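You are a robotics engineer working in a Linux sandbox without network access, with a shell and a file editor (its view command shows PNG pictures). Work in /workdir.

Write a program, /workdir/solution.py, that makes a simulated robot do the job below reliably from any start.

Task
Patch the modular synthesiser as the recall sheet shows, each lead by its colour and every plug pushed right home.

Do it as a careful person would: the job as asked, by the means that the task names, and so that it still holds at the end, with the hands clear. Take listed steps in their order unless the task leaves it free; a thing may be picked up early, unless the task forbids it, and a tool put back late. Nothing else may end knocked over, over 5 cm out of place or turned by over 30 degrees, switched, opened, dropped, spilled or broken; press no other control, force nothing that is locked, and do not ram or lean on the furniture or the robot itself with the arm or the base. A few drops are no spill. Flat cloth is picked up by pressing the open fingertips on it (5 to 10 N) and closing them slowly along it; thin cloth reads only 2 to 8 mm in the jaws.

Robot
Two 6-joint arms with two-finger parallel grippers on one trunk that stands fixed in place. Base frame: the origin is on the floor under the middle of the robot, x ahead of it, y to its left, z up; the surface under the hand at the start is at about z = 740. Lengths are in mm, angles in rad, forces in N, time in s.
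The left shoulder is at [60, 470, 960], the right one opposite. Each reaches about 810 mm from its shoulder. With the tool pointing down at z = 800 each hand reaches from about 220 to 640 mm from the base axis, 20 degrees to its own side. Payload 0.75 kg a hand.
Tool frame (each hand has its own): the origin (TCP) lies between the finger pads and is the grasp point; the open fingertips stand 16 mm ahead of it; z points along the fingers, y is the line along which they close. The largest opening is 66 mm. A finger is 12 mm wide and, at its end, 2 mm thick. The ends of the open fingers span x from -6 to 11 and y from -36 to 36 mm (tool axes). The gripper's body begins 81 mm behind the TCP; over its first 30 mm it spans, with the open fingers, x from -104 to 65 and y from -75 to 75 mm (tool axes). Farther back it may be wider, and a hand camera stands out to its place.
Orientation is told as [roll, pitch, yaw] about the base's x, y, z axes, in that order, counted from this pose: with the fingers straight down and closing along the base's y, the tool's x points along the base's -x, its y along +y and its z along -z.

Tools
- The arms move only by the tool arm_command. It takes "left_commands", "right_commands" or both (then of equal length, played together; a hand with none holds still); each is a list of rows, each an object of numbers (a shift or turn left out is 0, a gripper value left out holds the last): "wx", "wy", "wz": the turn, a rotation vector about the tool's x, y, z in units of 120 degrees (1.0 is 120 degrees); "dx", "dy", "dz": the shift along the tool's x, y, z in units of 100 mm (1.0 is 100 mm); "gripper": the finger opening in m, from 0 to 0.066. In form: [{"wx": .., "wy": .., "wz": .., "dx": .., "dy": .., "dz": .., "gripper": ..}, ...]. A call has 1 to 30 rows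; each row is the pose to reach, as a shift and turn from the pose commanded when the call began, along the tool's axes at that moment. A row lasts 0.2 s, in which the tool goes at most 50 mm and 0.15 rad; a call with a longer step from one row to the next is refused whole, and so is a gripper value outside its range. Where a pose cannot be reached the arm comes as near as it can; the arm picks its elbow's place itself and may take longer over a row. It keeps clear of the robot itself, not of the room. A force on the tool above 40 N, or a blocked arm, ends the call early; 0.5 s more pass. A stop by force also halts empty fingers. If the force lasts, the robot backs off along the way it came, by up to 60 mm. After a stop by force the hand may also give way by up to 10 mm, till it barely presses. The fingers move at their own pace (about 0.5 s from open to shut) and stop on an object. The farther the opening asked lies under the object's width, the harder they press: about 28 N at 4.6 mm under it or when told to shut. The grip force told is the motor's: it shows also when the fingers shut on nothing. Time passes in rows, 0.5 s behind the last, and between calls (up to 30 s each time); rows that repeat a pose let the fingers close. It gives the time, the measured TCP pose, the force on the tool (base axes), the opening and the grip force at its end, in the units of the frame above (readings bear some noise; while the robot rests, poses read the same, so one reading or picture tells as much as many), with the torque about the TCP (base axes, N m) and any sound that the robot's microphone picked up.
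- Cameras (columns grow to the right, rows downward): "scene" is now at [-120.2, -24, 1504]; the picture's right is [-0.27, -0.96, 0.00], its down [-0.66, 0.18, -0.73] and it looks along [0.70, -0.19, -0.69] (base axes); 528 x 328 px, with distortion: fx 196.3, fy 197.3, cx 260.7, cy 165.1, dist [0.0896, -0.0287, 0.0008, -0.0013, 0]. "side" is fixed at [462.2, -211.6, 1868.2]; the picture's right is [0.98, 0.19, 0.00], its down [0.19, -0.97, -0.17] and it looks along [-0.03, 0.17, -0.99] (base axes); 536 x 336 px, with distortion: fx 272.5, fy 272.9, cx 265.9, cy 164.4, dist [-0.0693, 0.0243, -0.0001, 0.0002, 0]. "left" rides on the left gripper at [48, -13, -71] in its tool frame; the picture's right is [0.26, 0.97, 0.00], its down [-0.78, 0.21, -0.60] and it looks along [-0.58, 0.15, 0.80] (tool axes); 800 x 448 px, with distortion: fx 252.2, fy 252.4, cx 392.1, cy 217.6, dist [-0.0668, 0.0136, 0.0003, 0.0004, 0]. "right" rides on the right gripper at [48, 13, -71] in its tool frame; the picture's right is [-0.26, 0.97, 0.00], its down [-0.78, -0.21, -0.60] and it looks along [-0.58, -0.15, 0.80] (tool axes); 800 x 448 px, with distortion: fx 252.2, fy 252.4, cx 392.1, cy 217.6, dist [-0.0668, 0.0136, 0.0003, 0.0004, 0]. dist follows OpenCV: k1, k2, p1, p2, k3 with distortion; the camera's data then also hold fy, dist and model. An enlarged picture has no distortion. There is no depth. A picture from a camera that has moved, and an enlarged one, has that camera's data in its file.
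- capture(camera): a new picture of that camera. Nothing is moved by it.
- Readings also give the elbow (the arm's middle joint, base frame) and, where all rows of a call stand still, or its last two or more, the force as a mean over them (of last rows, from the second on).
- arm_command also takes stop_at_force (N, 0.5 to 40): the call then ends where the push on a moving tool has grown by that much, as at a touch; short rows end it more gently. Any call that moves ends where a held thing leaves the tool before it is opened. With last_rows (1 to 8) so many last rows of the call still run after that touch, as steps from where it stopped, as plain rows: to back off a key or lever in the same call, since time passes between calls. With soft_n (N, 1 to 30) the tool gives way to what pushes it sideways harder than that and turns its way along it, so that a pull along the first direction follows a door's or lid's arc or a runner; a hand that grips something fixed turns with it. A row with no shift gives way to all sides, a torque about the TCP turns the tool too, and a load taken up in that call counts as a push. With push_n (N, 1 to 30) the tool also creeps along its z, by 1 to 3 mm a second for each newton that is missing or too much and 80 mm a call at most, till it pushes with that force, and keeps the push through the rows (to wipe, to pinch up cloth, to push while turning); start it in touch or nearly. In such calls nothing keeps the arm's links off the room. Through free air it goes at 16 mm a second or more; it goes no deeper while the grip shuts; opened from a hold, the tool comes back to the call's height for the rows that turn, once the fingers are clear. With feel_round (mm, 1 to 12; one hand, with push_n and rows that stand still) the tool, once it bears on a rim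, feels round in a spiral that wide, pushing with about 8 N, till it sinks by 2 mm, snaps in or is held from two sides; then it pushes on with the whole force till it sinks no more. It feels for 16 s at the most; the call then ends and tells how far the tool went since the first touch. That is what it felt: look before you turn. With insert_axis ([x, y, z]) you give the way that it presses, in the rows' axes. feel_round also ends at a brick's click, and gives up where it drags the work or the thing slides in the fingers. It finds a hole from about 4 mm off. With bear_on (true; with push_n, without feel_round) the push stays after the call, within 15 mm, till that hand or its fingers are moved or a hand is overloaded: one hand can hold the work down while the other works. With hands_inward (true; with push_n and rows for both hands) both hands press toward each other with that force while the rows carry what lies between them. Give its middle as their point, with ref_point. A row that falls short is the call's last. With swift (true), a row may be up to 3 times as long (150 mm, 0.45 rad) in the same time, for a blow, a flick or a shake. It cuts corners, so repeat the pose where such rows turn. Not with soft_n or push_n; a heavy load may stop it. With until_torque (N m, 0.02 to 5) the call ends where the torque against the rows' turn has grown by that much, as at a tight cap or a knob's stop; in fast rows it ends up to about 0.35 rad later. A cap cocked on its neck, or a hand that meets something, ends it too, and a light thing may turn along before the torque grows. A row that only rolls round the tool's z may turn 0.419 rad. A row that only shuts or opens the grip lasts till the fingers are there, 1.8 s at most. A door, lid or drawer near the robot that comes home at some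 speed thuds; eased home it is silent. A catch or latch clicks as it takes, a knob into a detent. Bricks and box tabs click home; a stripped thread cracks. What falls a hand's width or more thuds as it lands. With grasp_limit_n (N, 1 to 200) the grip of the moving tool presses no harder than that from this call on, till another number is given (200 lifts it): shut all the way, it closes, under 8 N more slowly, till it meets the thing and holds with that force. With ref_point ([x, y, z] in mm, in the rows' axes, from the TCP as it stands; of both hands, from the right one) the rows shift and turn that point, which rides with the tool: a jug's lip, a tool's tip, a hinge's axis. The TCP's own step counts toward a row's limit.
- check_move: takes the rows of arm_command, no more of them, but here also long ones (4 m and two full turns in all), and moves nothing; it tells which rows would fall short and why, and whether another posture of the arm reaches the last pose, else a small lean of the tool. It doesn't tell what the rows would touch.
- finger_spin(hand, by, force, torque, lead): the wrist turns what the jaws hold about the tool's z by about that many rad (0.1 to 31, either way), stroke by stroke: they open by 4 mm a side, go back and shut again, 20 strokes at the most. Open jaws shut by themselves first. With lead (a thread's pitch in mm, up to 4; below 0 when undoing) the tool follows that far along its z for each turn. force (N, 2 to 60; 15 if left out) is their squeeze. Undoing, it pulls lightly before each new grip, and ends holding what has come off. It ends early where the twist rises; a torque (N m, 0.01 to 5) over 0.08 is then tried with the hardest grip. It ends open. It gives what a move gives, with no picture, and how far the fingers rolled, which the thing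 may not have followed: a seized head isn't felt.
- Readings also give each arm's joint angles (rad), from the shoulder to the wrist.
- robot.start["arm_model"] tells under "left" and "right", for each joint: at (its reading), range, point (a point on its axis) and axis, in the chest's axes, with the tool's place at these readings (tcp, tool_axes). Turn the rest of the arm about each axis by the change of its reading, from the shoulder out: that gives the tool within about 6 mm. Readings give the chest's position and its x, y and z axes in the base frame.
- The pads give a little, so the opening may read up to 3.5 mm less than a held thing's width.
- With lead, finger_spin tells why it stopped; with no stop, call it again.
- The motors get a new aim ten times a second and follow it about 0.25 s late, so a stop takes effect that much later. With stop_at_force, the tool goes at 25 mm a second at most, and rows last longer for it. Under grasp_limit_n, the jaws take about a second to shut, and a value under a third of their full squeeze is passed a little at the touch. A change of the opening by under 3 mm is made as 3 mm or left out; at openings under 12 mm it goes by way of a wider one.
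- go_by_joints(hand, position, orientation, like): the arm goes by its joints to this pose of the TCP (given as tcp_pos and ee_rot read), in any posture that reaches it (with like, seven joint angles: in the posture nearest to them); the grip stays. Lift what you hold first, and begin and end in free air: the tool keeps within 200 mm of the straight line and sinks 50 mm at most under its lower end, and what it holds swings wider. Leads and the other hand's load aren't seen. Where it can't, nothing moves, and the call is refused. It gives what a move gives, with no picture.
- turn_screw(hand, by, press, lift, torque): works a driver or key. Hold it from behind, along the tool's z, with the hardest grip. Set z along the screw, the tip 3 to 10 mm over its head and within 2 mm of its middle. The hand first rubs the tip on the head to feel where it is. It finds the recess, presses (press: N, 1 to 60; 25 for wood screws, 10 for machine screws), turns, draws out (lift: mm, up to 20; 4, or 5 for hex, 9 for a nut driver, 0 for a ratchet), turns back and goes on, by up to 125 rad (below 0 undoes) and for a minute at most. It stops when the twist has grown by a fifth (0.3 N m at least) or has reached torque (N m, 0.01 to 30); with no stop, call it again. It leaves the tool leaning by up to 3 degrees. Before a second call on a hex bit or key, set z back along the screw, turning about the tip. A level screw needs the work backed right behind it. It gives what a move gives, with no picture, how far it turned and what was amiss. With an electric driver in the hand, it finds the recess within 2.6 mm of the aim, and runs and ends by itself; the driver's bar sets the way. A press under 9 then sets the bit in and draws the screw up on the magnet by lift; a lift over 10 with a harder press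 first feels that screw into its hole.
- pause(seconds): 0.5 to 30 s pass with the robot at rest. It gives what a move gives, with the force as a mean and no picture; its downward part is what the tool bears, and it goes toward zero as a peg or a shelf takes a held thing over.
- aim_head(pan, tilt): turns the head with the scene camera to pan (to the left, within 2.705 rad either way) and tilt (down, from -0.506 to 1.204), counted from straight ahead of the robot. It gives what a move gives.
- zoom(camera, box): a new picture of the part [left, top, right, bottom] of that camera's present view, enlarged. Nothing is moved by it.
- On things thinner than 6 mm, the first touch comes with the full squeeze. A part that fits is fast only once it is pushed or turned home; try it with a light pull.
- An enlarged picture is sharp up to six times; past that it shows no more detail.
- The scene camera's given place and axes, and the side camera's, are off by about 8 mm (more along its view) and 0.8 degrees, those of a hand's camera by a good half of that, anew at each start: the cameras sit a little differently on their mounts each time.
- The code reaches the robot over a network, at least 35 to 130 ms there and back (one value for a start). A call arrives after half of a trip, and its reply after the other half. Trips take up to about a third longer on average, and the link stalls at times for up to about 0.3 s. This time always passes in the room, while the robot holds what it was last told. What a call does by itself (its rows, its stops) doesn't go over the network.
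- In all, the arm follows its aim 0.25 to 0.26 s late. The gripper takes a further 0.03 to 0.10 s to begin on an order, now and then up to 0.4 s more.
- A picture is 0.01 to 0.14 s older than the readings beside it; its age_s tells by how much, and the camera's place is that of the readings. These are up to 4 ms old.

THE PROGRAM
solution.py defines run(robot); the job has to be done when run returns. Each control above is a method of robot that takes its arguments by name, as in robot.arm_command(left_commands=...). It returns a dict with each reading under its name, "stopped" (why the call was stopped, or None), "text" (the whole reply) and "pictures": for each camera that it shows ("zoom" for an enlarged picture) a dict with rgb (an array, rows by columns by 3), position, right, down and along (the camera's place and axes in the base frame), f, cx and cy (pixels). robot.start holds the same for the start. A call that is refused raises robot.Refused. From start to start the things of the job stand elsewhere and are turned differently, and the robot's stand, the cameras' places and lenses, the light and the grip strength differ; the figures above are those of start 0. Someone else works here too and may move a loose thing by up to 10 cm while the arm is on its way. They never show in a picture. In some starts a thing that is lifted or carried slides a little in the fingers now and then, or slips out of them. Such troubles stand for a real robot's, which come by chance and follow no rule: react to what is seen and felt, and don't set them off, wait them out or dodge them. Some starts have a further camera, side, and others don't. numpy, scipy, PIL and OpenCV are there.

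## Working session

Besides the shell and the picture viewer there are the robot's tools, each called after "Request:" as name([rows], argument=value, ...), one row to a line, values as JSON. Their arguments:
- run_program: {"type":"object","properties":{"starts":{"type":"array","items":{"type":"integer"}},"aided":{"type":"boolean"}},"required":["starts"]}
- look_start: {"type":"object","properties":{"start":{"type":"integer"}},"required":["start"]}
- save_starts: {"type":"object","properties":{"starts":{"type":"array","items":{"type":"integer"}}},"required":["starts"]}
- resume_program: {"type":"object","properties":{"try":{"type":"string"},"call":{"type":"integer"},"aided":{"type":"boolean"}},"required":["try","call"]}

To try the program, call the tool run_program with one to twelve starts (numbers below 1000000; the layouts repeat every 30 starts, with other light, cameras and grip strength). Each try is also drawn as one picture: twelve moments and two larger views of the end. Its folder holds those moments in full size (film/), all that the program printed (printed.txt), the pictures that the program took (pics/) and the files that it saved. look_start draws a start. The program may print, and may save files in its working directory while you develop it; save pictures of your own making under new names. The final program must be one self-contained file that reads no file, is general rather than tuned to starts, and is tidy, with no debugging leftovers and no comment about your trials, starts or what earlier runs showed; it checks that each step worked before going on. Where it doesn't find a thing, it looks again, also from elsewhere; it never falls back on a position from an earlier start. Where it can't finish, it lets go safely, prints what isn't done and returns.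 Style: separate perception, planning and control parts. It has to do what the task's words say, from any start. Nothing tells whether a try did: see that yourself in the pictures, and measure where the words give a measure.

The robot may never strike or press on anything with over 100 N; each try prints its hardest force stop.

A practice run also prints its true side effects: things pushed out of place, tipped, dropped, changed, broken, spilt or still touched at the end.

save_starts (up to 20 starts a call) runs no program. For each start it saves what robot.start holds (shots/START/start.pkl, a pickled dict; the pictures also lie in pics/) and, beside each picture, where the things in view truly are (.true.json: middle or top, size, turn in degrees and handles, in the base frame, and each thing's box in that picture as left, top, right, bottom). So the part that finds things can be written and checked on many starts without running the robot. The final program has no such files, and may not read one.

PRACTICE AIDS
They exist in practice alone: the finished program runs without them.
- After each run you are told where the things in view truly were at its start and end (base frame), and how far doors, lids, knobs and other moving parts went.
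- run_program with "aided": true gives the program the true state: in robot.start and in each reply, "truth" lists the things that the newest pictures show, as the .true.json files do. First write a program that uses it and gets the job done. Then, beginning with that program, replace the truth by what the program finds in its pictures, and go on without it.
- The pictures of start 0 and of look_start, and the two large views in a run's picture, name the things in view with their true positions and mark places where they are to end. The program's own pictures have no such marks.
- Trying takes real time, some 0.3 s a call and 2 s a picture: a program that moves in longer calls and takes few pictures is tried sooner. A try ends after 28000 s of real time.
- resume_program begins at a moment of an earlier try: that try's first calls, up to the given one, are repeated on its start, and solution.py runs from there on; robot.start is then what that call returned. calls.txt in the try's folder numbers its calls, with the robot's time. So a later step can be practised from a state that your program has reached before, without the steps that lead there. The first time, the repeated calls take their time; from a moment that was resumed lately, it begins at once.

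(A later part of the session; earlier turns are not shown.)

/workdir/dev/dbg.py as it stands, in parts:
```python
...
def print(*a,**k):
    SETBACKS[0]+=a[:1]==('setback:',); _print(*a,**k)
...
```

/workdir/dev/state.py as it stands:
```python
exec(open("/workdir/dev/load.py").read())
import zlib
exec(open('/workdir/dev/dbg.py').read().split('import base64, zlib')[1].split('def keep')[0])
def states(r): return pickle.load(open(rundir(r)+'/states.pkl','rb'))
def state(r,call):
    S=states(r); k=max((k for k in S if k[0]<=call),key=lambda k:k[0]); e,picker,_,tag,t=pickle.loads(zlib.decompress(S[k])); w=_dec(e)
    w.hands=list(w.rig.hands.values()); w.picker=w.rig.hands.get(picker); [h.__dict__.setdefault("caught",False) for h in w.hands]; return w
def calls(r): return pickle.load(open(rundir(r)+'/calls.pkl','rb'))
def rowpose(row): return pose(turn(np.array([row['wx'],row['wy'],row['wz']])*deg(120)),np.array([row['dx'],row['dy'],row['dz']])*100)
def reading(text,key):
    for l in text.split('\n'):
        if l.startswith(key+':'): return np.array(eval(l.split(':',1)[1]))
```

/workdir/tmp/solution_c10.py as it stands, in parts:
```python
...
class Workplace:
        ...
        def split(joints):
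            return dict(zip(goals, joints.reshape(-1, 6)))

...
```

View /workdir/tmp/pm.png

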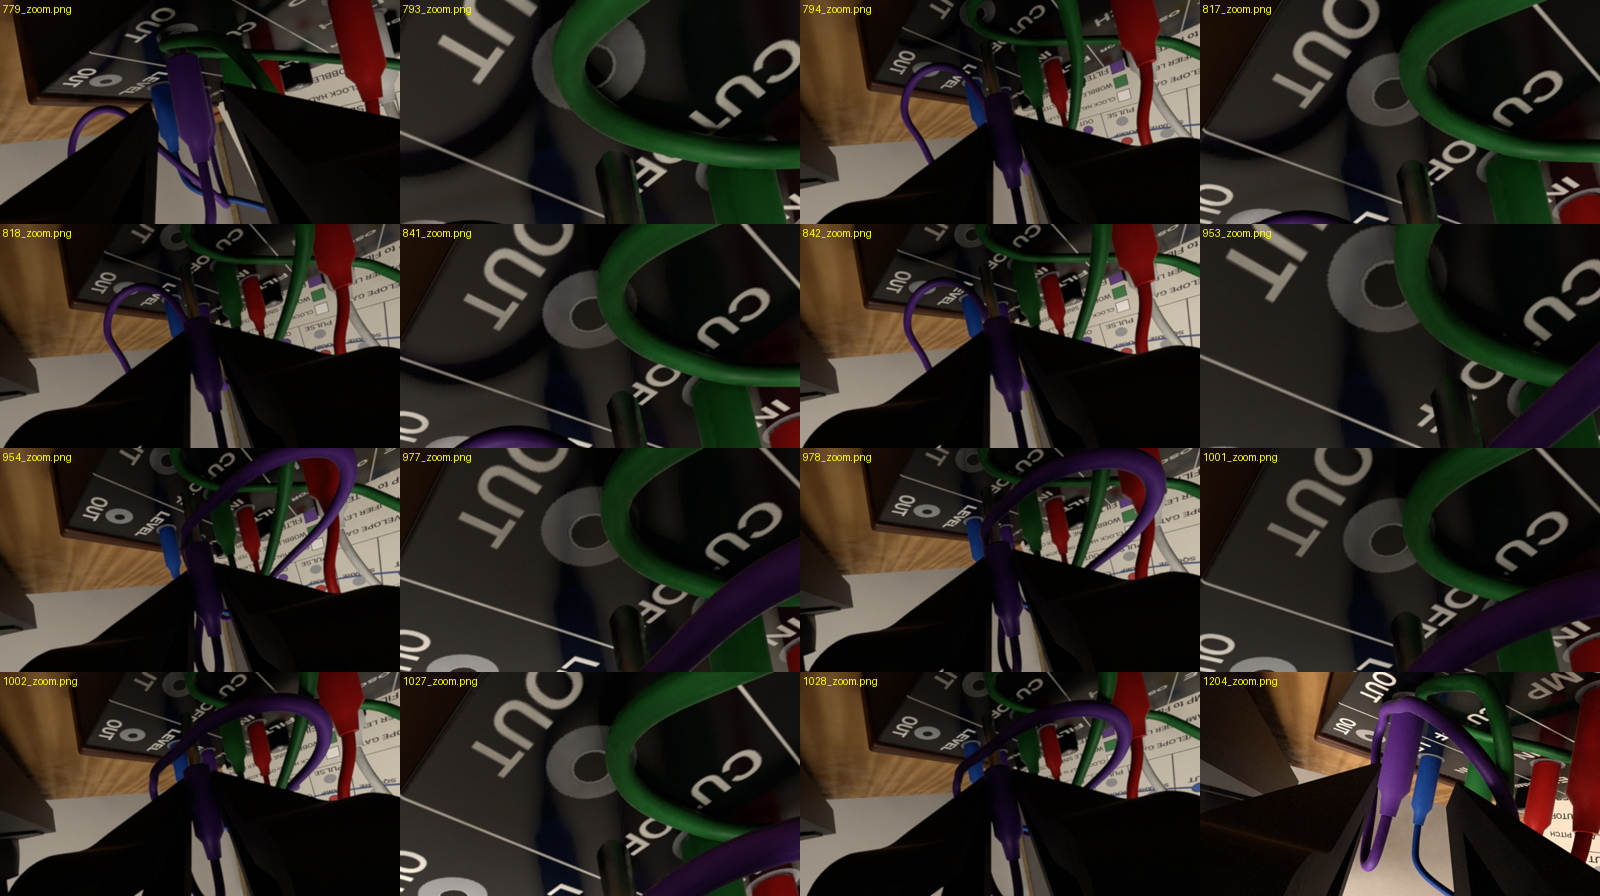

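```bash
cd /workdir && for d in runs/0[3-6]*; do n=$(grep -cE "did not go home|not drawn out|does not find the hole" $d/printed.txt 2>/dev/null); if [ "${n:-0}" -gt 0 ]; then echo "$d $(grep -E 'did not go home|not drawn out|does not find the hole' $d/printed.txt | sed -E 's/.*the ([a-z]+) plug (did not go home in|was not drawn out of|does not find the) /\1:/' | sort | uniq -c | tr -s ' ' | tr '\n' ';') | $(tail -1 $d/printed.txt | cut -c1-40)"; fi; done; ls -d runs/0[3-6]* | wc -l; cat src/l_plan.py
```

```text
runs/034_start42  2 blue:hole; 2 purple:hole; 4 red:hole; 1 setback: the blue plug did not go home; | seated 7 t 5726.3
runs/034_start45  1 red:hole; | seated 10 t 2040.0
runs/043_start72  1 yellow:hole; | seated 6 t 1162.3 real 1940
runs/046_start72  1 white:hole') ['run:2489', 'job:2514', 'advance:2275', 'insert:2029', 'fh:2508', 'find_hole:2137']; | seated 5 t 851.3 real 297
runs/048_start72  2 white:OSCILLATOR PITCH; | seated 6 t 912.5 real 482
runs/049_start47  1 red:FILTER IN; | seated 8 t 1144.7 real 2107
runs/049_start48  1 red:FILTER IN; | seated 12 t 1179.9 real 2163
runs/049_start55  1 red:FILTER IN; | seated 10 t 1275.9 real 2166
runs/049_start56  3 white:OSCILLATOR PITCH; | seated 10 t 1330.2 real 2559
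runs/049_start57  2 white:OSCILLATOR PITCH; | seated 12 t 1335.2 real 2279
runs/050_start102  1 purple:hole; | seated 10 t 1843.8 real 2543
runs/050_start60  1 blue:ENVELOPE OUT; 2 yellow:ENVELOPE GATE; | seated 12 t 1335.9 real 2567
runs/050_start85  2 white:OSCILLATOR PITCH; | seated 5 t 1278.3 real 2131
runs/050_start99  1 white:CLOCK HALF; | seated 12 t 1276.0 real 2258
runs/060_start115  2 blue:AMPLIFIER LEVEL; 1 purple:AMPLIFIER IN; | seated 11 t 1800.7 real 3206
runs/060_start118  2 purple:FILTER OUT; | seated 12 t 1850.8 real 3889
runs/060_start65  1 white:OSCILLATOR PITCH; | seated 8 t 1658.6 real 2309
runs/060_start67  1 purple:hole; | seated 12 t 1204.9 real 2024
runs/060_start74  1 white:CLOCK HALF; | seated 12 t 1136.5 real 1784
runs/063_start136  1 yellow:hole; | seated 10 t 1828.4 real 3572
runs/063_start148  3 purple:FILTER OUT; 1 purple:hole; 5 red:OSCILLATOR RAMP; 1 red:hole; | seated 4 t 4324.4 real 7372
runs/063_start162  7 purple:FILTER OUT; | seated 12 t 2125.3 real 4439
runs/067_start227  7 purple:FILTER OUT; | not done: the purple plug is not home in
runs/067_start298  7 blue:AMPLIFIER LEVEL; 7 red:OSCILLATOR RAMP; | not done: the red plug is not home in OS
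runs/067_start312  1 red:OSCILLATOR RAMP; | The synthesiser is patched.
runs/067_start534  1 white:CLOCK HALF; | The synthesiser is patched.
107
# --------------------------------------------------------------------------------------------------
# Planning: where to look from
# --------------------------------------------------------------------------------------------------

SIGHT = unit([-0.17, 0.0, 1.0])  # the middle of what the fingers leave free of a hand camera's view, in tool axes


def bearing(model, point):
    """The azimuth of a point from the arm's shoulder."""
    return math.atan2(point[1] - model.shoulder[1], point[0] - model.shoulder[0])


def in_sight(model, tool, points):
    """Which points the hand's camera shows, clear of the fingers."""
    rays = apply(inverse(tool), points) - model.mount[:3, 3]
    pixels = model.lens.project(points, tool @ model.mount)
    return (rays[..., 0] > -0.46 * rays[..., 2]) & np.all((pixels > 12) & (pixels < model.lens.size - 12), axis=-1)


def outlooks(model, target, azimuths, tilts, rolls, reaches):
    """Postures that look at the target, by the tool's azimuth, tilt and roll (degrees) and the camera's distance."""
    for azimuth, tilt, roll, reach in itertools.product(azimuths, tilts, rolls, reaches):
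        axes = tool_axes(*deg([azimuth, tilt, roll]))
        joints = model.posture(pose(axes, target - axes @ (SIGHT * reach + model.mount[:3, 3])), 0.15)
        if joints is not None:
            yield joints


def diverse(postures, count, start):
    """Some of the postures that differ much from each other, in an order that is short to travel."""
    postures = np.array(postures)
    weights, chosen, tour = np.array([3.0, 2.0, 2.0, 1.0, 1.5, 0.7]), [], [start]
    for _ in range(min(count, len(postures))):
        known = np.array(chosen or [postures.mean(axis=0)])
        chosen.append(postures[np.argmax(cdist(postures * weights, known * weights).min(axis=1))])
    while chosen:
        tour.append(chosen.pop(int(np.argmin(np.abs(np.array(chosen) - tour[-1]).max(axis=1)))))
    return tour[1:]


# --------------------------------------------------------------------------------------------------
# Planning: grips, and the way into a jack
# --------------------------------------------------------------------------------------------------

def gripped(along, slant, depth=5.0):
    """A plug in the tool frame: held so far from its tip, and pointing so many degrees off the fingers."""
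    axis = -np.array([math.sin(deg(slant)), 0.0, math.cos(deg(slant))])
    return Plug(depth * UP - along * axis, axis)


def desk_grip(along, slant):
    """A grip on a lying plug, as deep as the desk lets the fingers go."""
    return gripped(along, slant, 9.0 + 14.0 * math.cos(deg(slant)) ** 2)


PIN_SPOT, BARREL_SPOT = 14.0, 51.0
PUSH_GRIP = gripped(BARREL_SPOT, 51.0)  # slanted, so that the hand stays above the panel while the plug is upright
OVER_JACK, NEAR_JACK = 95.0, 16.0  # heights of the pin's tip on its way down
BEHIND_MOTOR = np.array([-85.0, 0.0, -150.0])  # in the tool frame; the motor stands out of the gripper like a hook


def tools_round(held, plug, step=10):
    """The tool poses, all round a plug's axis, that bring a plug in the tool frame onto it."""
    outer, inner = basis(plug.axis), basis(held.axis).T
    for spin in range(0, 360, step):
        axes = outer @ turn_z(deg(spin)) @ inner
        yield pose(axes, plug.tip - axes @ held.tip)


def realigned(tool, held, plug):
    """The pose nearest to this one that brings a plug in the tool frame onto another."""
    axes = turn_onto(tool[:3, :3] @ held.axis, plug.axis) @ tool[:3, :3]
    return pose(axes, plug.tip - axes @ held.tip)


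def backed(tool, length):
    return shifted(tool, -length * tool[:3, 2])


def raised(home, height):
    """Where a hand holds a plug with its tip so high above the jack in which it would be home."""
    return shifted(home, (PIN_LENGTH + height) * UP)


def withdrawn(home):
    """Where a hand waits clear of the plug that it has seated."""
    return shifted(backed(home, 45.0), 100.0 * UP)


def strain(model, joints):
    """How awkward a posture is: about 0 with room to all sides, 1 or more near a limit."""
    return (3.0 * max(0.45 - model.margin(joints), 0.0)) ** 2 + 0.06 * (joints[3] ** 2 + (joints[3] + joints[5]) ** 2)


def entries(model, room, jack, held=PUSH_GRIP):
    """The tool poses from which this arm can seat a plug in a jack, each with its strain and its body."""
    for tool in tools_round(held, room.plug_in(jack), 4):
        stops = tool, raised(tool, OVER_JACK), raised(tool, NEAR_JACK), withdrawn(tool), backed(tool, 50.0)
        postures = [model.posture(stop) for stop in stops]
        if all(joints is not None for joints in postures) and np.abs(np.diff(postures, axis=0)).max() < 1.0:
            balls = arm_balls(model, postures[0], 24.0)
            if room.clearance(balls[FINGER_END:], ("plugs",)) > 2.0:
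                yield tool, max(strain(model, joints) for joints in postures), balls


def crowding(gap):
    return (np.maximum(14.0 - gap, 0.0) / 7.0) ** 2


def brushing(gap):
    return (np.clip(20.0 - gap, 0.0, 40.0) / 25.0) ** 2


def slack(first, second):
    """How much cable is to spare between two plugs, once it has room to bend."""
    return CABLE_LENGTH - 60.0 - distance(first.at(PLUG_LENGTH + 30.0), second.at(PLUG_LENGTH + 30.0))


def looseness(first, second):
    """How much more cable hangs between two held plugs than is safe from looping round a hand."""
    return max(CABLE_LENGTH - 95.0 - distance(first.at(PLUG_LENGTH), second.at(PLUG_LENGTH)), 0.0)


def overreach(tool, held, other):
    """How much cable would be to spare if, coming down from a lead's other plug, it looped round the gripper's motor."""
    back, end = apply(tool, BEHIND_MOTOR), other.at(PLUG_LENGTH)
    spare = CABLE_LENGTH - distance(held.at(PLUG_LENGTH), BEHIND_MOTOR) - distance(back, end)
    return max(spare, 0.0) * ramp(end[2] - back[2], -60.0, 0.0)


def leeway(tool, held, other):
    """How far a lead's other plug (None if it dangles) is from passing behind the hand, and so winding the cable round it."""
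    way = apply(inverse(tool), (other or hanging_plug(held.moved(tool))).at(PLUG_LENGTH)) - held.at(PLUG_LENGTH)
    ahead = way @ unit(UP - held.axis * held.axis[2]) + 0.35 * max(way @ held.axis, 0.0)
    return math.hypot(max(ahead, 0.0), way[1])


def winding(model, held, start, goal, others):
    """The cost of a move for its want of leeway, with the lead's other plug going through some places meanwhile."""
    tools = map(model.true_pose, np.linspace(start, goal, len(others)))
    return 6.0 * ramp(min(leeway(tool, held, other) for tool, other in zip(tools, others)), 75.0, 20.0) ** 2


def draping(home, other):
    """The cost of seating a plug with its lead's other one behind the hand: the cable would lie over the gripper, and catch on it."""
    return 5.0 * ramp(angle_between(-home[:3, 2] * [1, 1, 0], (other.tip - home[:3, 3]) * [1, 1, 0]), deg(82), deg(55))


def wrong_side(model, tool, held):
    """The cost of letting a cable dangle on the side of the hand that will face away from the lead's other plug."""
    return 3.0 * ramp(model.sign * tool[2, 1], 0.0, 0.5) * fit_to_push(held)


def carries(model, held, plug, step=15):
    """The postures that bring a plug in the tool frame onto another, each with its tool pose."""
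    for tool in tools_round(held, plug, step):
        if (joints := model.posture(tool, 0.12)) is not None:
            yield joints, tool


def cheapest(options, further_cost, limit=400):
    """The best of some (cost, ...) tuples, given a further cost that takes longer to work out."""
    best, least = None, np.inf
    for option in sorted(options, key=lambda option: option[0])[:limit]:
        if option[0] >= least:
            break
        if (cost := option[0] + further_cost(*option[1:])) < least:
            best, least = option[1:], cost
    note(f"chose at {least:.2f}")
    return best


def squeeze(gap, least, wanted):
    """The cost of a gap: nothing if it is as wide as wanted, and too much under the least."""
    return np.inf if gap < least else 2.0 * (max(wanted - gap, 0.0) / (wanted - least)) ** 2


def grip_slant(held):
    return np.degrees(math.atan2(-held.axis[0], -held.axis[2]))


def grip_depth(held):
    return held.at(grip_spot(held))[2]


def by_pin(held):
    return grip_spot(held) < PIN_LENGTH


def pin_hidden(held):
    """Whether a finger stands between the hand's camera and the pin."""
    return not by_pin(held) and -110.0 < grip_slant(held) < 0.0


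def grip_is(held, grip):
    """Whether a plug sits in the fingers about as meant."""
    return (abs(grip_slant(held) - grip_slant(grip)) < 9.0 and abs(grip_spot(held) - grip_spot(grip)) < 7.0
            and -6.0 < grip_depth(held) < max(grip_depth(grip) + 4.0, 12.5))


def fit_to_push(held):
    return grip_is(held, PUSH_GRIP)


def clutter(marks, colour, plug, spot):
    """How much of any cable or other plug lies where the fingers would close on this spot of a plug, from 0 to 1."""
    count = 0
    for lead, points in marks.items():
        along, across = (points - plug.at(spot)) @ plug.axis, np.abs((points - plug.tip) @ unit(np.cross(UP, plug.axis)))
        count += np.sum((np.abs(along) < 13.0) & (across < 17.0) & (across > (10.5 if lead == colour else 5.0)))
    return ramp(count, 2.0, 14.0)


def next_probe(misses, view_line):
    """Where a hole is likeliest, from its seen place, after the pin has met the rim at some offsets."""
    steps = np.arange(-6.0, 6.1, 0.25)
    grid = np.stack(np.meshgrid(steps, steps, indexing="ij"), axis=-1)
    belief = np.exp(-0.5 * ((grid @ view_line / 1.8) ** 2 + (grid @ [-view_line[1], view_line[0]] / 0.9) ** 2))
    for miss in misses:
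        belief *= 0.03 + ramp(distance(grid, miss), 0.8, 2.2)
    return np.r_[grid.reshape(-1, 2)[np.argmax(ndimage.gaussian_filter(belief, 3.0))], 0.0]


# --------------------------------------------------------------------------------------------------
# Planning: the order of the leads, and which arm seats which plug
# --------------------------------------------------------------------------------------------------

class Planner:
    """Weighs every order by how awkward the arms' postures are, and how near they pass what is already seated."""

    PASSING = (0.0, 0.25, 0.6)  # by the number of plugs seated by the arm that picks the lead up

    def __init__(self, models, room, patch, tried):
        self.patch, self.ways, self.tried = patch, {}, tried
        self.mates = {jack: mate for pair in patch.values() for jack, mate in itertools.permutations(pair)}
        plugs = {jack: room.seated_balls([jack]) for jack in self.mates}
        cables = {colour: cable_balls(*map(room.plug_in, pair)) for colour, pair in patch.items()}
        for model, jack in itertools.product(models, self.mates):
            if ways := list(entries(model, room, jack)):
                costs = {name: cost(np.array([apart(body, balls) for _, _, body in ways]))
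                         for things, cost in ((plugs, crowding), (cables, brushing)) for name, balls in things.items()}
                drapes = np.array([draping(tool, room.plug_in(self.mates[jack])) for tool, _, _ in ways])
                self.ways[model.side, jack] = np.array([way[1] for way in ways]), drapes, costs

    def entry_cost(self, side, jack, seated):
        if (side, jack) not in self.ways:
            return 1000.0
        strains, drapes, costs = self.ways[side, jack]
        cables = sum(costs[colour] for colour, pair in self.patch.items() if seated.issuperset(pair))
        plugs = np.max([0 * strains] + [costs[other] for other in seated], axis=0)
        return (strains + drapes * (self.mates[jack] in seated) + plugs + cables).min() + 0.5 * len(self.tried[side, jack])

    def lead_plan(self, colour, seated, picker, pushers=()):
        """The cost and the steps (side, jack) that finish one lead; some of its plugs' pushers may be settled."""
        plans = []
        for jacks in itertools.permutations(set(self.patch[colour]) - seated):
            for sides in itertools.product(SIDES, repeat=len(jacks)):
                if not collections.Counter(pushers) - collections.Counter(sides):
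                    cost = sum(self.entry_cost(side, jack, seated | set(jacks[:number]))
                               for number, (side, jack) in enumerate(zip(sides, jacks)))
                    plans.append((cost + self.PASSING[sides.count(picker)], list(zip(sides, jacks))))
        return min(plans)

    def next_lead(self, seated, pickers, delays):
        """The lead to go on with; pickers tells the open leads' sides, delays the cost of taking one of them now."""
        def cost_from(colour, seated, rest):
            return self.lead_plan(colour, seated, pickers[colour])[0] + least(seated.union(self.patch[colour]), rest - {colour})

        @functools.lru_cache(maxsize=None)
        def least(seated, rest):
            return min((cost_from(colour, seated, rest) for colour in rest), default=0.0)

        return min(pickers, key=lambda colour: cost_from(colour, frozenset(seated), frozenset(pickers)) + delays[colour])
```

```bash
cd /workdir && grep -nE "jack |sidestep|push |pull |setback|azimuth|plan " runs/063_start162/printed.txt | awk -F: '$1>0' | tail -120 | cut -c1-150 | grep -nE "" | sed -n '1,120p' | cut -d: -f3- ; cat dev/res.py; cat dev/hk.sh; cat dev/mk.sh; cat dev/dbg.py
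```

```text
setback: the synthesiser has been shifted
  plan purple [('left', 11)]
    azimuth -92 [ 0.8  0.6  1.9  2.   0.6 -2.4]
    jack 0.00 [0. 0. 0.]
    sidestep [ 0.1 -1.   0. ]
    push 8 19.1 [-0.7  3.5  5.7] False
    push 14 14.0 [-1.3  4.4 11.8] False
    push 19 10.7 [-0.1  3.6 16.3] False
    push 24 9.6 [-1.1  5.4 22.9] False
    push 29 6.7 [-1.2  5.3 28.1] False
    push 30 6.3 [-0.7  3.6 31.3] False
      pull 1 -22.120210998660127 [-0.8  4.4 -0.7]
      pull 2 -11.006089789615771 [ 0.1  1.2 -9.5]
      pull 3 62.08583770721748 [ 1.9 -1.6 -2.1]
setback: the purple plug did not go home in FILTER OUT
  plan purple [('left', 11)]
    azimuth -92 [ 0.8  0.6  1.9  2.   0.6 -2.4]
    jack 0.00 [0. 0. 0.]
    sidestep [0.6 0.8 0. ]
    push 8 18.3 [0.9 0.1 6.5] False
    push 14 13.5 [-0.4  3.6 12.4] False
    push 19 11.0 [-0.6  4.9 16.9] False
    push 24 9.4 [-1.3  5.6 22.7] False
    push 29 3.1 [-1.   5.  27.2] False
    push 30 2.9 [-0.5  3.4 31.1] False
      pull 1 -25.27538034845918 [-1.1  5.6 -0.5]
      pull 2 -22.08547222066568 [-4.6 11.9 -4.8]
      pull 3 28.43132840257715 [ 2.2 -1.4 -1.6]
setback: the purple plug did not go home in FILTER OUT
setback: the synthesiser has been shifted
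  plan purple [('left', 11)]
    azimuth -96 [ 0.8  0.5  2.   2.   0.7 -2.5]
    jack 0.00 [0. 0. 0.]
    sidestep [-1.  -0.2  0. ]
    push 8 18.1 [-1.2  3.6  6.2] False
    push 14 12.8 [-0.9  3.5 10.8] False
    push 19 10.4 [-0.9  3.6 17.1] False
    push 24 9.4 [-1.5  5.  23.4] False
    push 29 4.1 [-1.4  4.6 27.3] False
    push 30 3.6 [-0.8  3.1 31.1] False
      pull 1 -24.808122176452116 [-0.2  3.  -2.6]
      pull 2 -20.438631154939685 [-2.9 10.1 -5.7]
      pull 3 39.567386784575774 [ 1.8 -2.  -2.5]
setback: the purple plug did not go home in FILTER OUT
  plan purple [('left', 11)]
    azimuth -96 [ 0.8  0.5  2.   2.   0.7 -2.5]
    jack 0.00 [0. 0. 0.]
    sidestep [ 0.8 -0.5  0. ]
    push 8 19.8 [-0.7  2.6  6.3] False
    push 14 17.7 [-1.6  4.5 12.7] False
    push 19 11.7 [-1.1  5.  16.4] False
    push 24 9.7 [-1.5  5.5 22.5] False
    push 29 6.9 [-1.7  5.2 28.1] False
    push 30 6.3 [-0.9  3.  31.2] False
      pull 1 -21.899738154552665 [-0.6  4.6 -2.3]
      pull 2 -15.375801075893719 [  1.1   0.9 -12. ]
      pull 3 51.6020922518079 [ 2.1 -1.6 -2.8]
setback: the purple plug did not go home in FILTER OUT
setback: the synthesiser has been shifted
  plan purple [('left', 11)]
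    azimuth -120 [ 0.7  0.6  1.8  1.5  1.  -2.4]
setback: the purple plug has slid in the fingers
  plan purple [('left', 11)]
  plan purple [('left', 11)]
  plan purple [('left', 11)]
    azimuth -116 [ 0.7  0.6  1.9  1.4  0.9 -2.3]
    jack 0.00 [0. 0. 0.]
    sidestep [-0.3  1.   0. ]
    push 8 17.1 [0.9 2.1 6.7] False
    push 14 12.1 [ 0.5  4.  12.1] False
    push 19 10.8 [ 0.5  4.7 17.4] False
    push 24 9.8 [ 0.1  5.1 22.9] False
    push 29 3.8 [-0.4  5.2 27.4] False
    push 30 3.6 [ 0.3  3.8 31.2] False
      pull 1 -24.299992653459185 [ 4.  -3.8 -2.5]
      pull 2 16.07807112429407 [ 2.3 -0.6 -0.2]
setback: the purple plug did not go home in FILTER OUT
  plan purple [('left', 11)]
    azimuth -116 [ 0.7  0.6  1.9  1.4  0.9 -2.3]
    jack 0.00 [0. 0. 0.]
    sidestep [-0.5 -0.9  0. ]
    push 8 14.1 [0.4 1.9 6.4] False
    push 14 11.8 [-0.3  4.3 12.6] False
    push 19 10.5 [-0.2  4.2 17.3] False
    push 24 4.6 [-0.8  4.9 21.8] False
    push 29 3.9 [-0.9  5.3 28.2] False
    push 30 3.7 [-0.6  3.7 31.6] False
      pull 1 -24.406702886862718 [ 2.3  0.2 -0.2]
      pull 2 16.11593674105734 [ 2.1 -1.3  0. ]
setback: the purple plug did not go home in FILTER OUT
  plan purple [('left', 11)]
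    azimuth -92 [ 0.8  0.5  2.1  2.   0.6 -2.5]
    jack 0.00 [0. 0. 0.]
    sidestep [0.9 0.3 0. ]
    push 8 19.1 [-0.2  3.5  5.2] False
    push 14 15.4 [-0.9  4.9 12.6] False
    push 19 11.4 [-0.8  5.4 17.1] False
    push 24 7.8 [-1.   5.2 22.5] False
    push 29 3.7 [-0.7  4.2 27.7] False
    push 30 2.7 [-0.2  3.5 31.6] False
    push 30 2.6 [ 0.7  0.7 32.4] False
  plan blue [('left', 3), ('right', 13)]
setback: the synthesiser has been shifted
setback: the blue plug has turned in the fingers
  plan blue [('left', 3), ('right', 13)]
  plan blue [('left', 3), ('right', 13)]
  plan blue [('left', 3), ('right', 13)]
  plan blue [('left', 3), ('right', 13)]
    azimuth -4 [ 1.   0.4  2.1 -1.5  0.7  2.4]
    jack 0.65 [ 0.5 -0.8  1. ]
    push 8 11.1 [-2.3  1.8  6. ] False
    push 14 9.1 [-1.8  2.5 13. ] False
    push 19 -0.9 [-0.7  2.3 16.1] True
  plan blue [('right', 13)]
    azimuth 84 [ 1.   0.5  2.1  2.1  0.5 -2.5]
    jack 0.68 [-2.1 -0.3  0.7]
    push 8 10.9 [-1.2 -2.3  6.4] False
    push 14 9.0 [-2.1 -4.2 12.5] False
    push 19 3.2 [-1.4 -2.6 16.4] False
    push 24 -1.6 [-1.7 -2.8 21.4] True
# usage: res.py run.start [call [exNN]] : lists the kept states, or builds a solution.py that goes on from one
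import sys,pickle,base64,glob,os
a=sys.argv[1].split('.'); d=sorted(glob.glob(f'/workdir/runs/{int(a[0]):03d}_start{a[1] if len(a)>1 else "*"}'))[0]; S=pickle.load(open(d+'/states.pkl','rb'))
if len(sys.argv)<3: print(' '.join(f'{c}{t[0]}' for c,t in S)); sys.exit()
k=[k for k in S if k[0]==int(sys.argv[2])][-1]; os.system('/workdir/dev/mk.sh '+(sys.argv[3] if len(sys.argv)>3 else ''))
open('/workdir/solution.py','a').write('\nRESUME=%r\n'%base64.b64encode(S[k]).decode()); print(os.path.basename(d),k,len(S[k]))
#!/bin/bash
# hk.sh run.start statecall side jack
cd /workdir; python3 dev/res.py $1 $2 ex29; echo "EXP=('$3',$4)" >> solution.py
#!/bin/bash
cd /workdir; cat src/*.py dev/dbg.py ${1:+dev/$1.py} > solution.py; python3 -m py_compile solution.py && wc -l solution.py


import pickle, sys, traceback
np.set_printoptions(precision=1,suppress=True,linewidth=200)
LOG=[]; JOB=[None]; DEPTH=[0]
def now(): return JOB[0].rig.reply['t'] if JOB[0] else 0
def note(*a): print('  '*DEPTH[0]+' '.join(map(str,a)))
def _wrap(cls,name):
    f=getattr(cls,name)
    def g(self,*a,**k):
        JOB[0]=self; d=[x.side if isinstance(x,Hand) else x for x in a if isinstance(x,(Hand,str,int))]
        note(f'>{name}',self.lead,*d,f't={now():.0f} c={NC[0]}'); DEPTH[0]+=1
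        try: return f(self,*a,**k)
        finally: DEPTH[0]-=1
    setattr(cls,name,g)
for _n in 'prepare take_stock pick hoist lift hang take hand_over insert patch_lead unplug lay_down draw_out reseat inspect recover'.split():
    if hasattr(Patcher,_n): _wrap(Patcher,_n)
NC=[0]; CALLS=[]; _call=Rig.call
def _c(self,name,**k):
    NC[0]+=1; before={h.side:(h.aim,h.joints) for h in self.hands.values()}; r=_call(self,name,**k); CALLS.append((NC[0],name,k,r['text'],before))
    for l in r['text'].split('\n'):
        if 'heard' in l and 'snap' not in l: note('HEARD',l)
        if 'out of reach' in l: note('STOPPED',NC[0],l[:5],l[l.find('(row'):][:120])
    if r.get('stopped'): note('STOPPED',r['stopped'][:90])
    return r
Rig.call=_c
_look=Rig.look
def _l(self,hand,*a,**k):
    v=_look(self,hand,*a,**k); v.n=len(LOG); fr=sys._getframe(1)
    LOG.append(dict(tag=fr.f_code.co_name,up=fr.f_back.f_code.co_name,t=now(),side=hand.side,tint=hand.tint,view={a:b for a,b in v.__dict__.items() if a!='rgb'},tool=hand.pose,truth=self.reply.get('truth'))); return v
Rig.look=_l
_find=find_plug
def find_plug(view,colour,guess,doubt):
    p,s=_find(view,colour,guess,doubt); LOG[view.n].update(colour=colour,guess=(guess.tip,guess.axis),doubt=doubt,plug=(p.tip,p.axis),share=s)
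    if LOG[view.n]['tag']!='check_grip': note(f'fit#{view.n} {s:.2f}',p.at(45.)-guess.at(45.),f'{np.degrees(angle_between(p.axis,guess.axis)):.1f}')
    return p,s
def stash(w): pickle.dump(dict(P=w.room.panel,S=w.room.sheet,patch=w.patch,err={h.side:h.model.errors for h in w.hands},tm={h.side:h.model.told_mount for h in w.hands},tint={h.side:h.tint for h in w.hands}),open('cal.pkl','wb'))
def snapshot(w,tag):
    for cam in ('side','scene'):
        try: v=View(next(iter(w.rig.robot.capture(camera=cam)['pictures'].values())))
        except Exception: continue
        p=np.r_[w.room.panel[:2,3],900.]; c=v.project(p); half=v.size*min(300*v.scale_at(p)/v.size[1],1)/2*1.5; half=np.minimum(half,v.size/2); c=np.clip(c,half,v.size-half)
        z=View(next(iter(w.rig.robot.zoom(camera=cam,box=[int(a) for a in np.r_[c-half,c+half]])['pictures'].values()))); NC[0]+=2
        LOG.append(dict(tag='snap',what=tag,t=now(),cam=cam,view={a:b for a,b in z.__dict__.items() if a!='rgb'},tint=1.0))
import base64, zlib
STATES={}
def _enc(o):
    if isinstance(o,np.random.Generator): return o
    if type(o).__name__ in ('Patcher','Rig','Hand','ArmModel','View','Room','Block','Stock','Plug','PanelFace'):
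        return ('@',type(o).__name__,{k:_enc(v) for k,v in o.__dict__.items() if k not in ('robot','reply','rgb','planner','picker') and not (k=='hands' and isinstance(v,list))})
    if type(o) is dict: return {k:_enc(v) for k,v in o.items()}
    if type(o) is list: return [_enc(v) for v in o]
    return o
def _dec(o):
    if type(o) is tuple and len(o)==3 and isinstance(o[0],str) and o[0]=='@':
        x=object.__new__(globals()[o[1]]); x.__dict__.update({k:_dec(v) for k,v in o[2].items()}); return x
    if type(o) is dict: return {k:_dec(v) for k,v in o.items()}
    if type(o) is list: return [_dec(v) for v in o]
    return o
def keep(w,tag): STATES[NC[0],tag]=zlib.compress(pickle.dumps((_enc(w),w.picker and w.picker.side,NC[0],tag,w.rig.reply['t'])),1)
SETBACKS=[0]; MOST=[40]; _print=print
def print(*a,**k):
    SETBACKS[0]+=a[:1]==('setback:',); _print(*a,**k)
def _keeper(name):
    f=getattr(Patcher,name)
    def g(self,*a,**k):
        keep(self,name)
        if SETBACKS[0]>MOST[0]: raise RuntimeError('too many setbacks')
        return f(self,*a,**k)
    setattr(Patcher,name,g)
for _n in ('advance','choose_lead','inspect'): _keeper(_n)
RESUME=None
def restore(robot):
    e,picker,NC[0],tag,t=pickle.loads(zlib.decompress(base64.b64decode(RESUME))); w=_dec(e)
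    w.rig.robot=robot; w.rig.reply=dict(t=t,stopped=None); w.hands=list(w.rig.hands.values()); w.picker=w.rig.hands.get(picker); JOB[0]=w
    for k,v in DEFAULTS().items(): w.__dict__.setdefault(k,v)
    [h.__dict__.setdefault("caught",False) for h in w.hands]; w.rig.__dict__.setdefault('snaps',0); w.rig.__dict__.setdefault('caution',1)
    if 'head' not in w.rig.__dict__: w.rig.head=View(robot.capture(camera='scene')['pictures']['scene']); NC[0]+=1
    w.replan(); return w,tag
def DEFAULTS(): return dict(head_error=None,snagged=set(),loose=set(),failed_poses=collections.defaultdict(list),tried_entries=collections.defaultdict(list))
def job(w,tag):
    if tag=='advance': w.patch_lead()
    w.work(); w.free_hands(); print('END',now(),w.undone())
def run(robot):
    w,tag=restore(robot) if RESUME else (Patcher(robot),None); JOB[0]=w; t0=time.time()
    try: job(w,tag)
    except Exception as e:
        print('FAILED',now(),repr(e),[f'{f.name}:{f.lineno}' for f in traceback.extract_tb(e.__traceback__) if f.name!='g'][-6:])
    finally:
        if w.room.sheet is not None: stash(w); snapshot(w,'end')
        pickle.dump(STATES,open('states.pkl','wb'))
        pickle.dump(LOG,open('log.pkl','wb')); pickle.dump(CALLS,open('calls.pkl','wb')); print(' '*2400+'\n'+f'seated {len(w.room.seated)} t {now()} real {time.time()-t0:.0f}')
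```

```bash
cd /workdir && python3 - <<'E'
exec(open('/workdir/dev/state.py').read())
L=pickle.load(open('runs/063_start162/log.pkl','rb'))
import glob
pics=sorted(int(f.split('/')[-1].split('_')[0]) for f in glob.glob('runs/063_start162/pics/*.png'))[4:]
C=[l.split() for l in open('runs/063_start162/calls.txt') if l.split()[-1] in('zoom','capture')]
ts=np.array([float(c[1]) for c in C])
out=[]
for e in L:
    if e['tag']=='see_jack' and e['t']>1000:
        import json
        best=min(range(len(pics)),key=lambda i:abs(ts[i]-e['t'])+ (0 if ts[i]>=e['t']-0.05 else 5))
        out.append((round(e['t']),C[best][0],pics[best]))
print(out)
E
python3 dev/res.py 63.162; sed -n 60,200p src/d_panel.py
```

```text
[(1149, '661', 708), (1202, '680', 728), (1249, '709', 758), (1299, '745', 794), (1344, '778', 827), (1394, '814', 863), (1530, '898', 948), (1586, '940', 990), (1636, '977', 1027), (1857, '1121', 1172), (1912, '1149', 1200)]
44c 53a 88c 97a 115a 129a 144a 164a 183a 208c 212a 228a 242a 257a 292a 317a 334a 368c 372a 388a 402a 421a 440a 465c 469a 487a 503a 525a 543a 567c 571a 589a 607a 626a 640a 653a 672a 703a 739a 772a 808a 846a 856a 877a 892a 934a 971a 1009c 1013a 1049c 1058a 1075a 1092a 1113a 1141a 1169c 1169i 1193c 1193i 1217c 1217i 1262c 1262i 1286c 1286i
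    best = (0, 0, [])
    for first, second in itertools.permutations(range(len(points)), 2):
        across = points[second] - points[first]
        if not (0.7 * COLUMN_PITCH < -across[1] < 1.3 * COLUMN_PITCH and abs(across[0]) < 0.55 * -across[1]):
            continue
        rings, cells = grow_lattice(points, first, second)
        fits = [np.argwhere(((cells + shift)[:, None] == JACK_CELLS[None]).all(axis=2))
                for shift in itertools.product(range(3), range(5))]
        fits.sort(key=len, reverse=True)
        if len(fits[0]) > best[0]:
            best = (len(fits[0]), len(fits[1]), [(rings[ring], jack) for ring, jack in fits[0]])
    return np.array(best[2]) if best[0] >= 9 and best[0] > best[1] else None


def fit_camera(view, points, pixels, camera):
    def errors(six):
        return (view.project(points, camera @ nudge(six)) - pixels).ravel()
    fit = least_squares(errors, np.zeros(6), loss="soft_l1", f_scale=0.3, x_scale=[0.01] * 3 + [2.0] * 3)
    return camera @ nudge(fit.x), np.sqrt(np.mean(fit.fun ** 2))


@dataclass
class PanelSighting:
    view: View
    jacks: np.ndarray
    pixels: np.ndarray
    camera_on_panel: np.ndarray

    def ring_colours(self):
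        angles = np.linspace(0, 2 * np.pi, 12, endpoint=False)
        spots = JACKS[self.jacks][:, None] + 6.3 * np.c_[np.cos(angles), np.sin(angles), 0 * angles]
        return sample(self.view.rgb, self.view.project(spots.reshape(-1, 3), self.camera_on_panel))


def grey_tint(sightings):
    """The colour cast of a camera, from the jacks' grey rings."""
    colours = np.vstack([sighting.ring_colours() for sighting in sightings]) + 4.0
    return np.median(colours / colours[:, 1:2], axis=0).astype(np.float32)


def sight_panel(view):
    """Where the camera stands over the panel, from the jack rings; None if too few of them show."""
    frame = pose(place=[450.0, 0.0, PANEL_Z])
    rings = find_rings(view, frame, 280.0, 380.0, 1.0, 0.52)
    rings = rings[np.argsort(-rings[:, 2])[:30]]
    pairs = name_rings(rings[:, :2])
    if pairs is None:
        return None
    jacks, found = pairs[:, 1], apply(frame, rings[pairs[:, 0]] * [1, 1, 0])
    frame = pose(place=found.mean(axis=0) - JACKS[jacks].mean(axis=0))
    camera, _ = fit_camera(view, JACKS[jacks], view.project(found), inverse(frame) @ view.camera)
    for _ in range(2):
        frame = view.camera @ inverse(camera)
        rings = find_rings(view, frame, 65.0, 162.0, 0.5, 0.7) * [1, 1, 0]
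        near, jacks = np.nonzero(distance(rings[:, None], JACKS[None]) < 3.0)
        if len(jacks) < 8:
            return None
        pixels = view.project(apply(frame, rings[near]))
        camera, error = fit_camera(view, JACKS[jacks], pixels, camera)
    return PanelSighting(view, jacks, pixels, camera) if error < 0.002 * view.focal[0] else None


def find_fingertips(views, mount):
    """The open fingers' tips in the tool frame, and their pixels: they stay dark in all of a hand's views."""
    image = np.percentile([np.log(view.rgb.mean(axis=2) + 8.0) for view in views], 80, axis=0).astype(np.float32)
    found = []
    for mirror in ([1, -1, 1], [1, 1, 1]):
        tip, wedge = views[0].project(FINGER_TIP * mirror, mount), np.ones((164, 164), np.float32)
        corners = views[0].project(FINGER_OUTLINE * mirror, mount) - tip
        cv2.fillConvexPoly(wedge, np.round((corners * 4 + 81.5) * 16).astype(np.int32), 0.0, shift=4)
        match = cv2.matchTemplate(cv2.getRectSubPix(image, (141, 141), tuple(map(float, tip))),
                                  cv2.resize(wedge, (41, 41), interpolation=cv2.INTER_AREA), cv2.TM_CCOEFF_NORMED)
        i, j = np.add(np.unravel_index(np.argmax(match[1:-1, 1:-1]), (99, 99)), 1)
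        if match[i, j] > 0.75:
            found.append((FINGER_TIP * mirror,
                          tip - 50 + [j + peak_offset(*match[i, j - 1:j + 2]), i + peak_offset(*match[i - 1:i + 2, j])]))
    return found


def calibrate(arms, sightings):
    """Fits both arms' errors and the panel's place to the sightings; returns the panel frame and the misfits."""
    count = len(ArmModel.ERROR_SPREAD)
    tips = [(arm, sightings[side][0].view, *found) for side, arm in arms.items()
            for found in find_fingertips([sighting.view for sighting in sightings[side]], arm.mount)]
    seen = [(arms[side], sighting) for side in arms for sighting in sightings[side]]
    guess = np.mean([(s.view.camera @ inverse(s.camera_on_panel))[:2, 3] for _, s in seen], axis=0)

    def unpack(values):
        for number, arm in enumerate(arms.values()):
            arm.set_errors(values[3 + number * count:][:count] * ArmModel.ERROR_SPREAD)
        return pose(turn_z(values[2] / 100), [guess[0] + values[0], guess[1] + values[1], PANEL_Z])

    def misfits(values):
        panel, rows = unpack(values), []
        for arm, sighting in seen:
            truly = inverse(panel) @ arm.true_camera(sighting.view.told, sighting.view.joints)
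            slip = truly @ inverse(sighting.camera_on_panel)
            spin = (slip[[2, 0, 1], [1, 2, 0]] - slip[[1, 2, 0], [2, 0, 1]]) / 2
            rows.append(np.r_[spin / deg(0.15), slip[:3, 3] / 0.7])
        return np.array(rows)

    def errors(values):
        return np.concatenate([misfits(values).ravel(), values[3:]]
                              + [(view.project(tip, arm.mount) - pixel) / 0.7 for arm, view, tip, pixel in tips])

    start = np.concatenate([np.zeros(3)] + [arm.errors / ArmModel.ERROR_SPREAD for arm in arms.values()])
    fit = least_squares(errors, start, loss="soft_l1", f_scale=2.0)
    return unpack(fit.x), np.sqrt((misfits(fit.x) ** 2).mean(axis=1))


def markings(view, frame, xs, ys):
    """What is marked on the x-y plane of a frame, free of the light on it; zero where the view does not show it."""
    grey = view.rgb.mean(axis=2)
    grey = cv2.GaussianBlur(np.log(grey + 12.0), (0, 0), max(0.4 * view.scale_at(frame[:3, 3]), 0.5))
    flat, shown = (view.flatten(image, frame, xs, ys) for image in (grey, np.ones_like(grey)))
    detail = (cv2.GaussianBlur(flat, (0, 0), 1.0) - cv2.GaussianBlur(flat, (0, 0), 3.5)) * (cv2.blur(shown, (15, 15)) > 0.99)
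    return detail / np.sqrt(cv2.GaussianBlur(detail ** 2, (0, 0), 8.0) + 0.05 ** 2)


class PanelFace:
    """What the bare panel looks like from above, to find it again among the cables if it is shifted."""

    HALF_SIZE, REACH = np.array([70, 178]), 200

    def __init__(self, sightings):
        xs, ys = (np.arange(-half, half + 1.0) for half in self.HALF_SIZE)
        self.face = np.mean([markings(s.view, s.view.camera @ inverse(s.camera_on_panel), xs, ys) for s in sightings], axis=0)

    def search(self, view, panel, reach, yaws, step):
        """The frame near this one on which the view fits the face best, and how well it does."""
        half = round(np.linalg.norm(self.HALF_SIZE)) + reach + 2
        steps, fits = np.arange(-half, half + 1.0), []
        image, size = markings(view, panel, steps, steps), 2 * (self.HALF_SIZE + reach) // step + 1
        for yaw in yaws:
            axes = turn_z(yaw)[1::-1, 1::-1]
            turned = cv2.warpAffine(image, np.c_[step * axes, half - axes @ (self.HALF_SIZE + reach)[::-1]], size[::-1].tolist(),
                                    flags=cv2.INTER_LINEAR | cv2.WARP_INVERSE_MAP)
            merits = cv2.matchTemplate(turned, self.face[::step, ::step].copy(), cv2.TM_CCORR_NORMED)
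            shift = np.multiply(np.unravel_index(np.argmax(merits), merits.shape), step) - reach
            fits.append((merits.max(), panel @ pose(turn_z(yaw)) @ pose(place=[*shift, 0.0])))
        return max(fits, key=lambda fit: fit[0])
```

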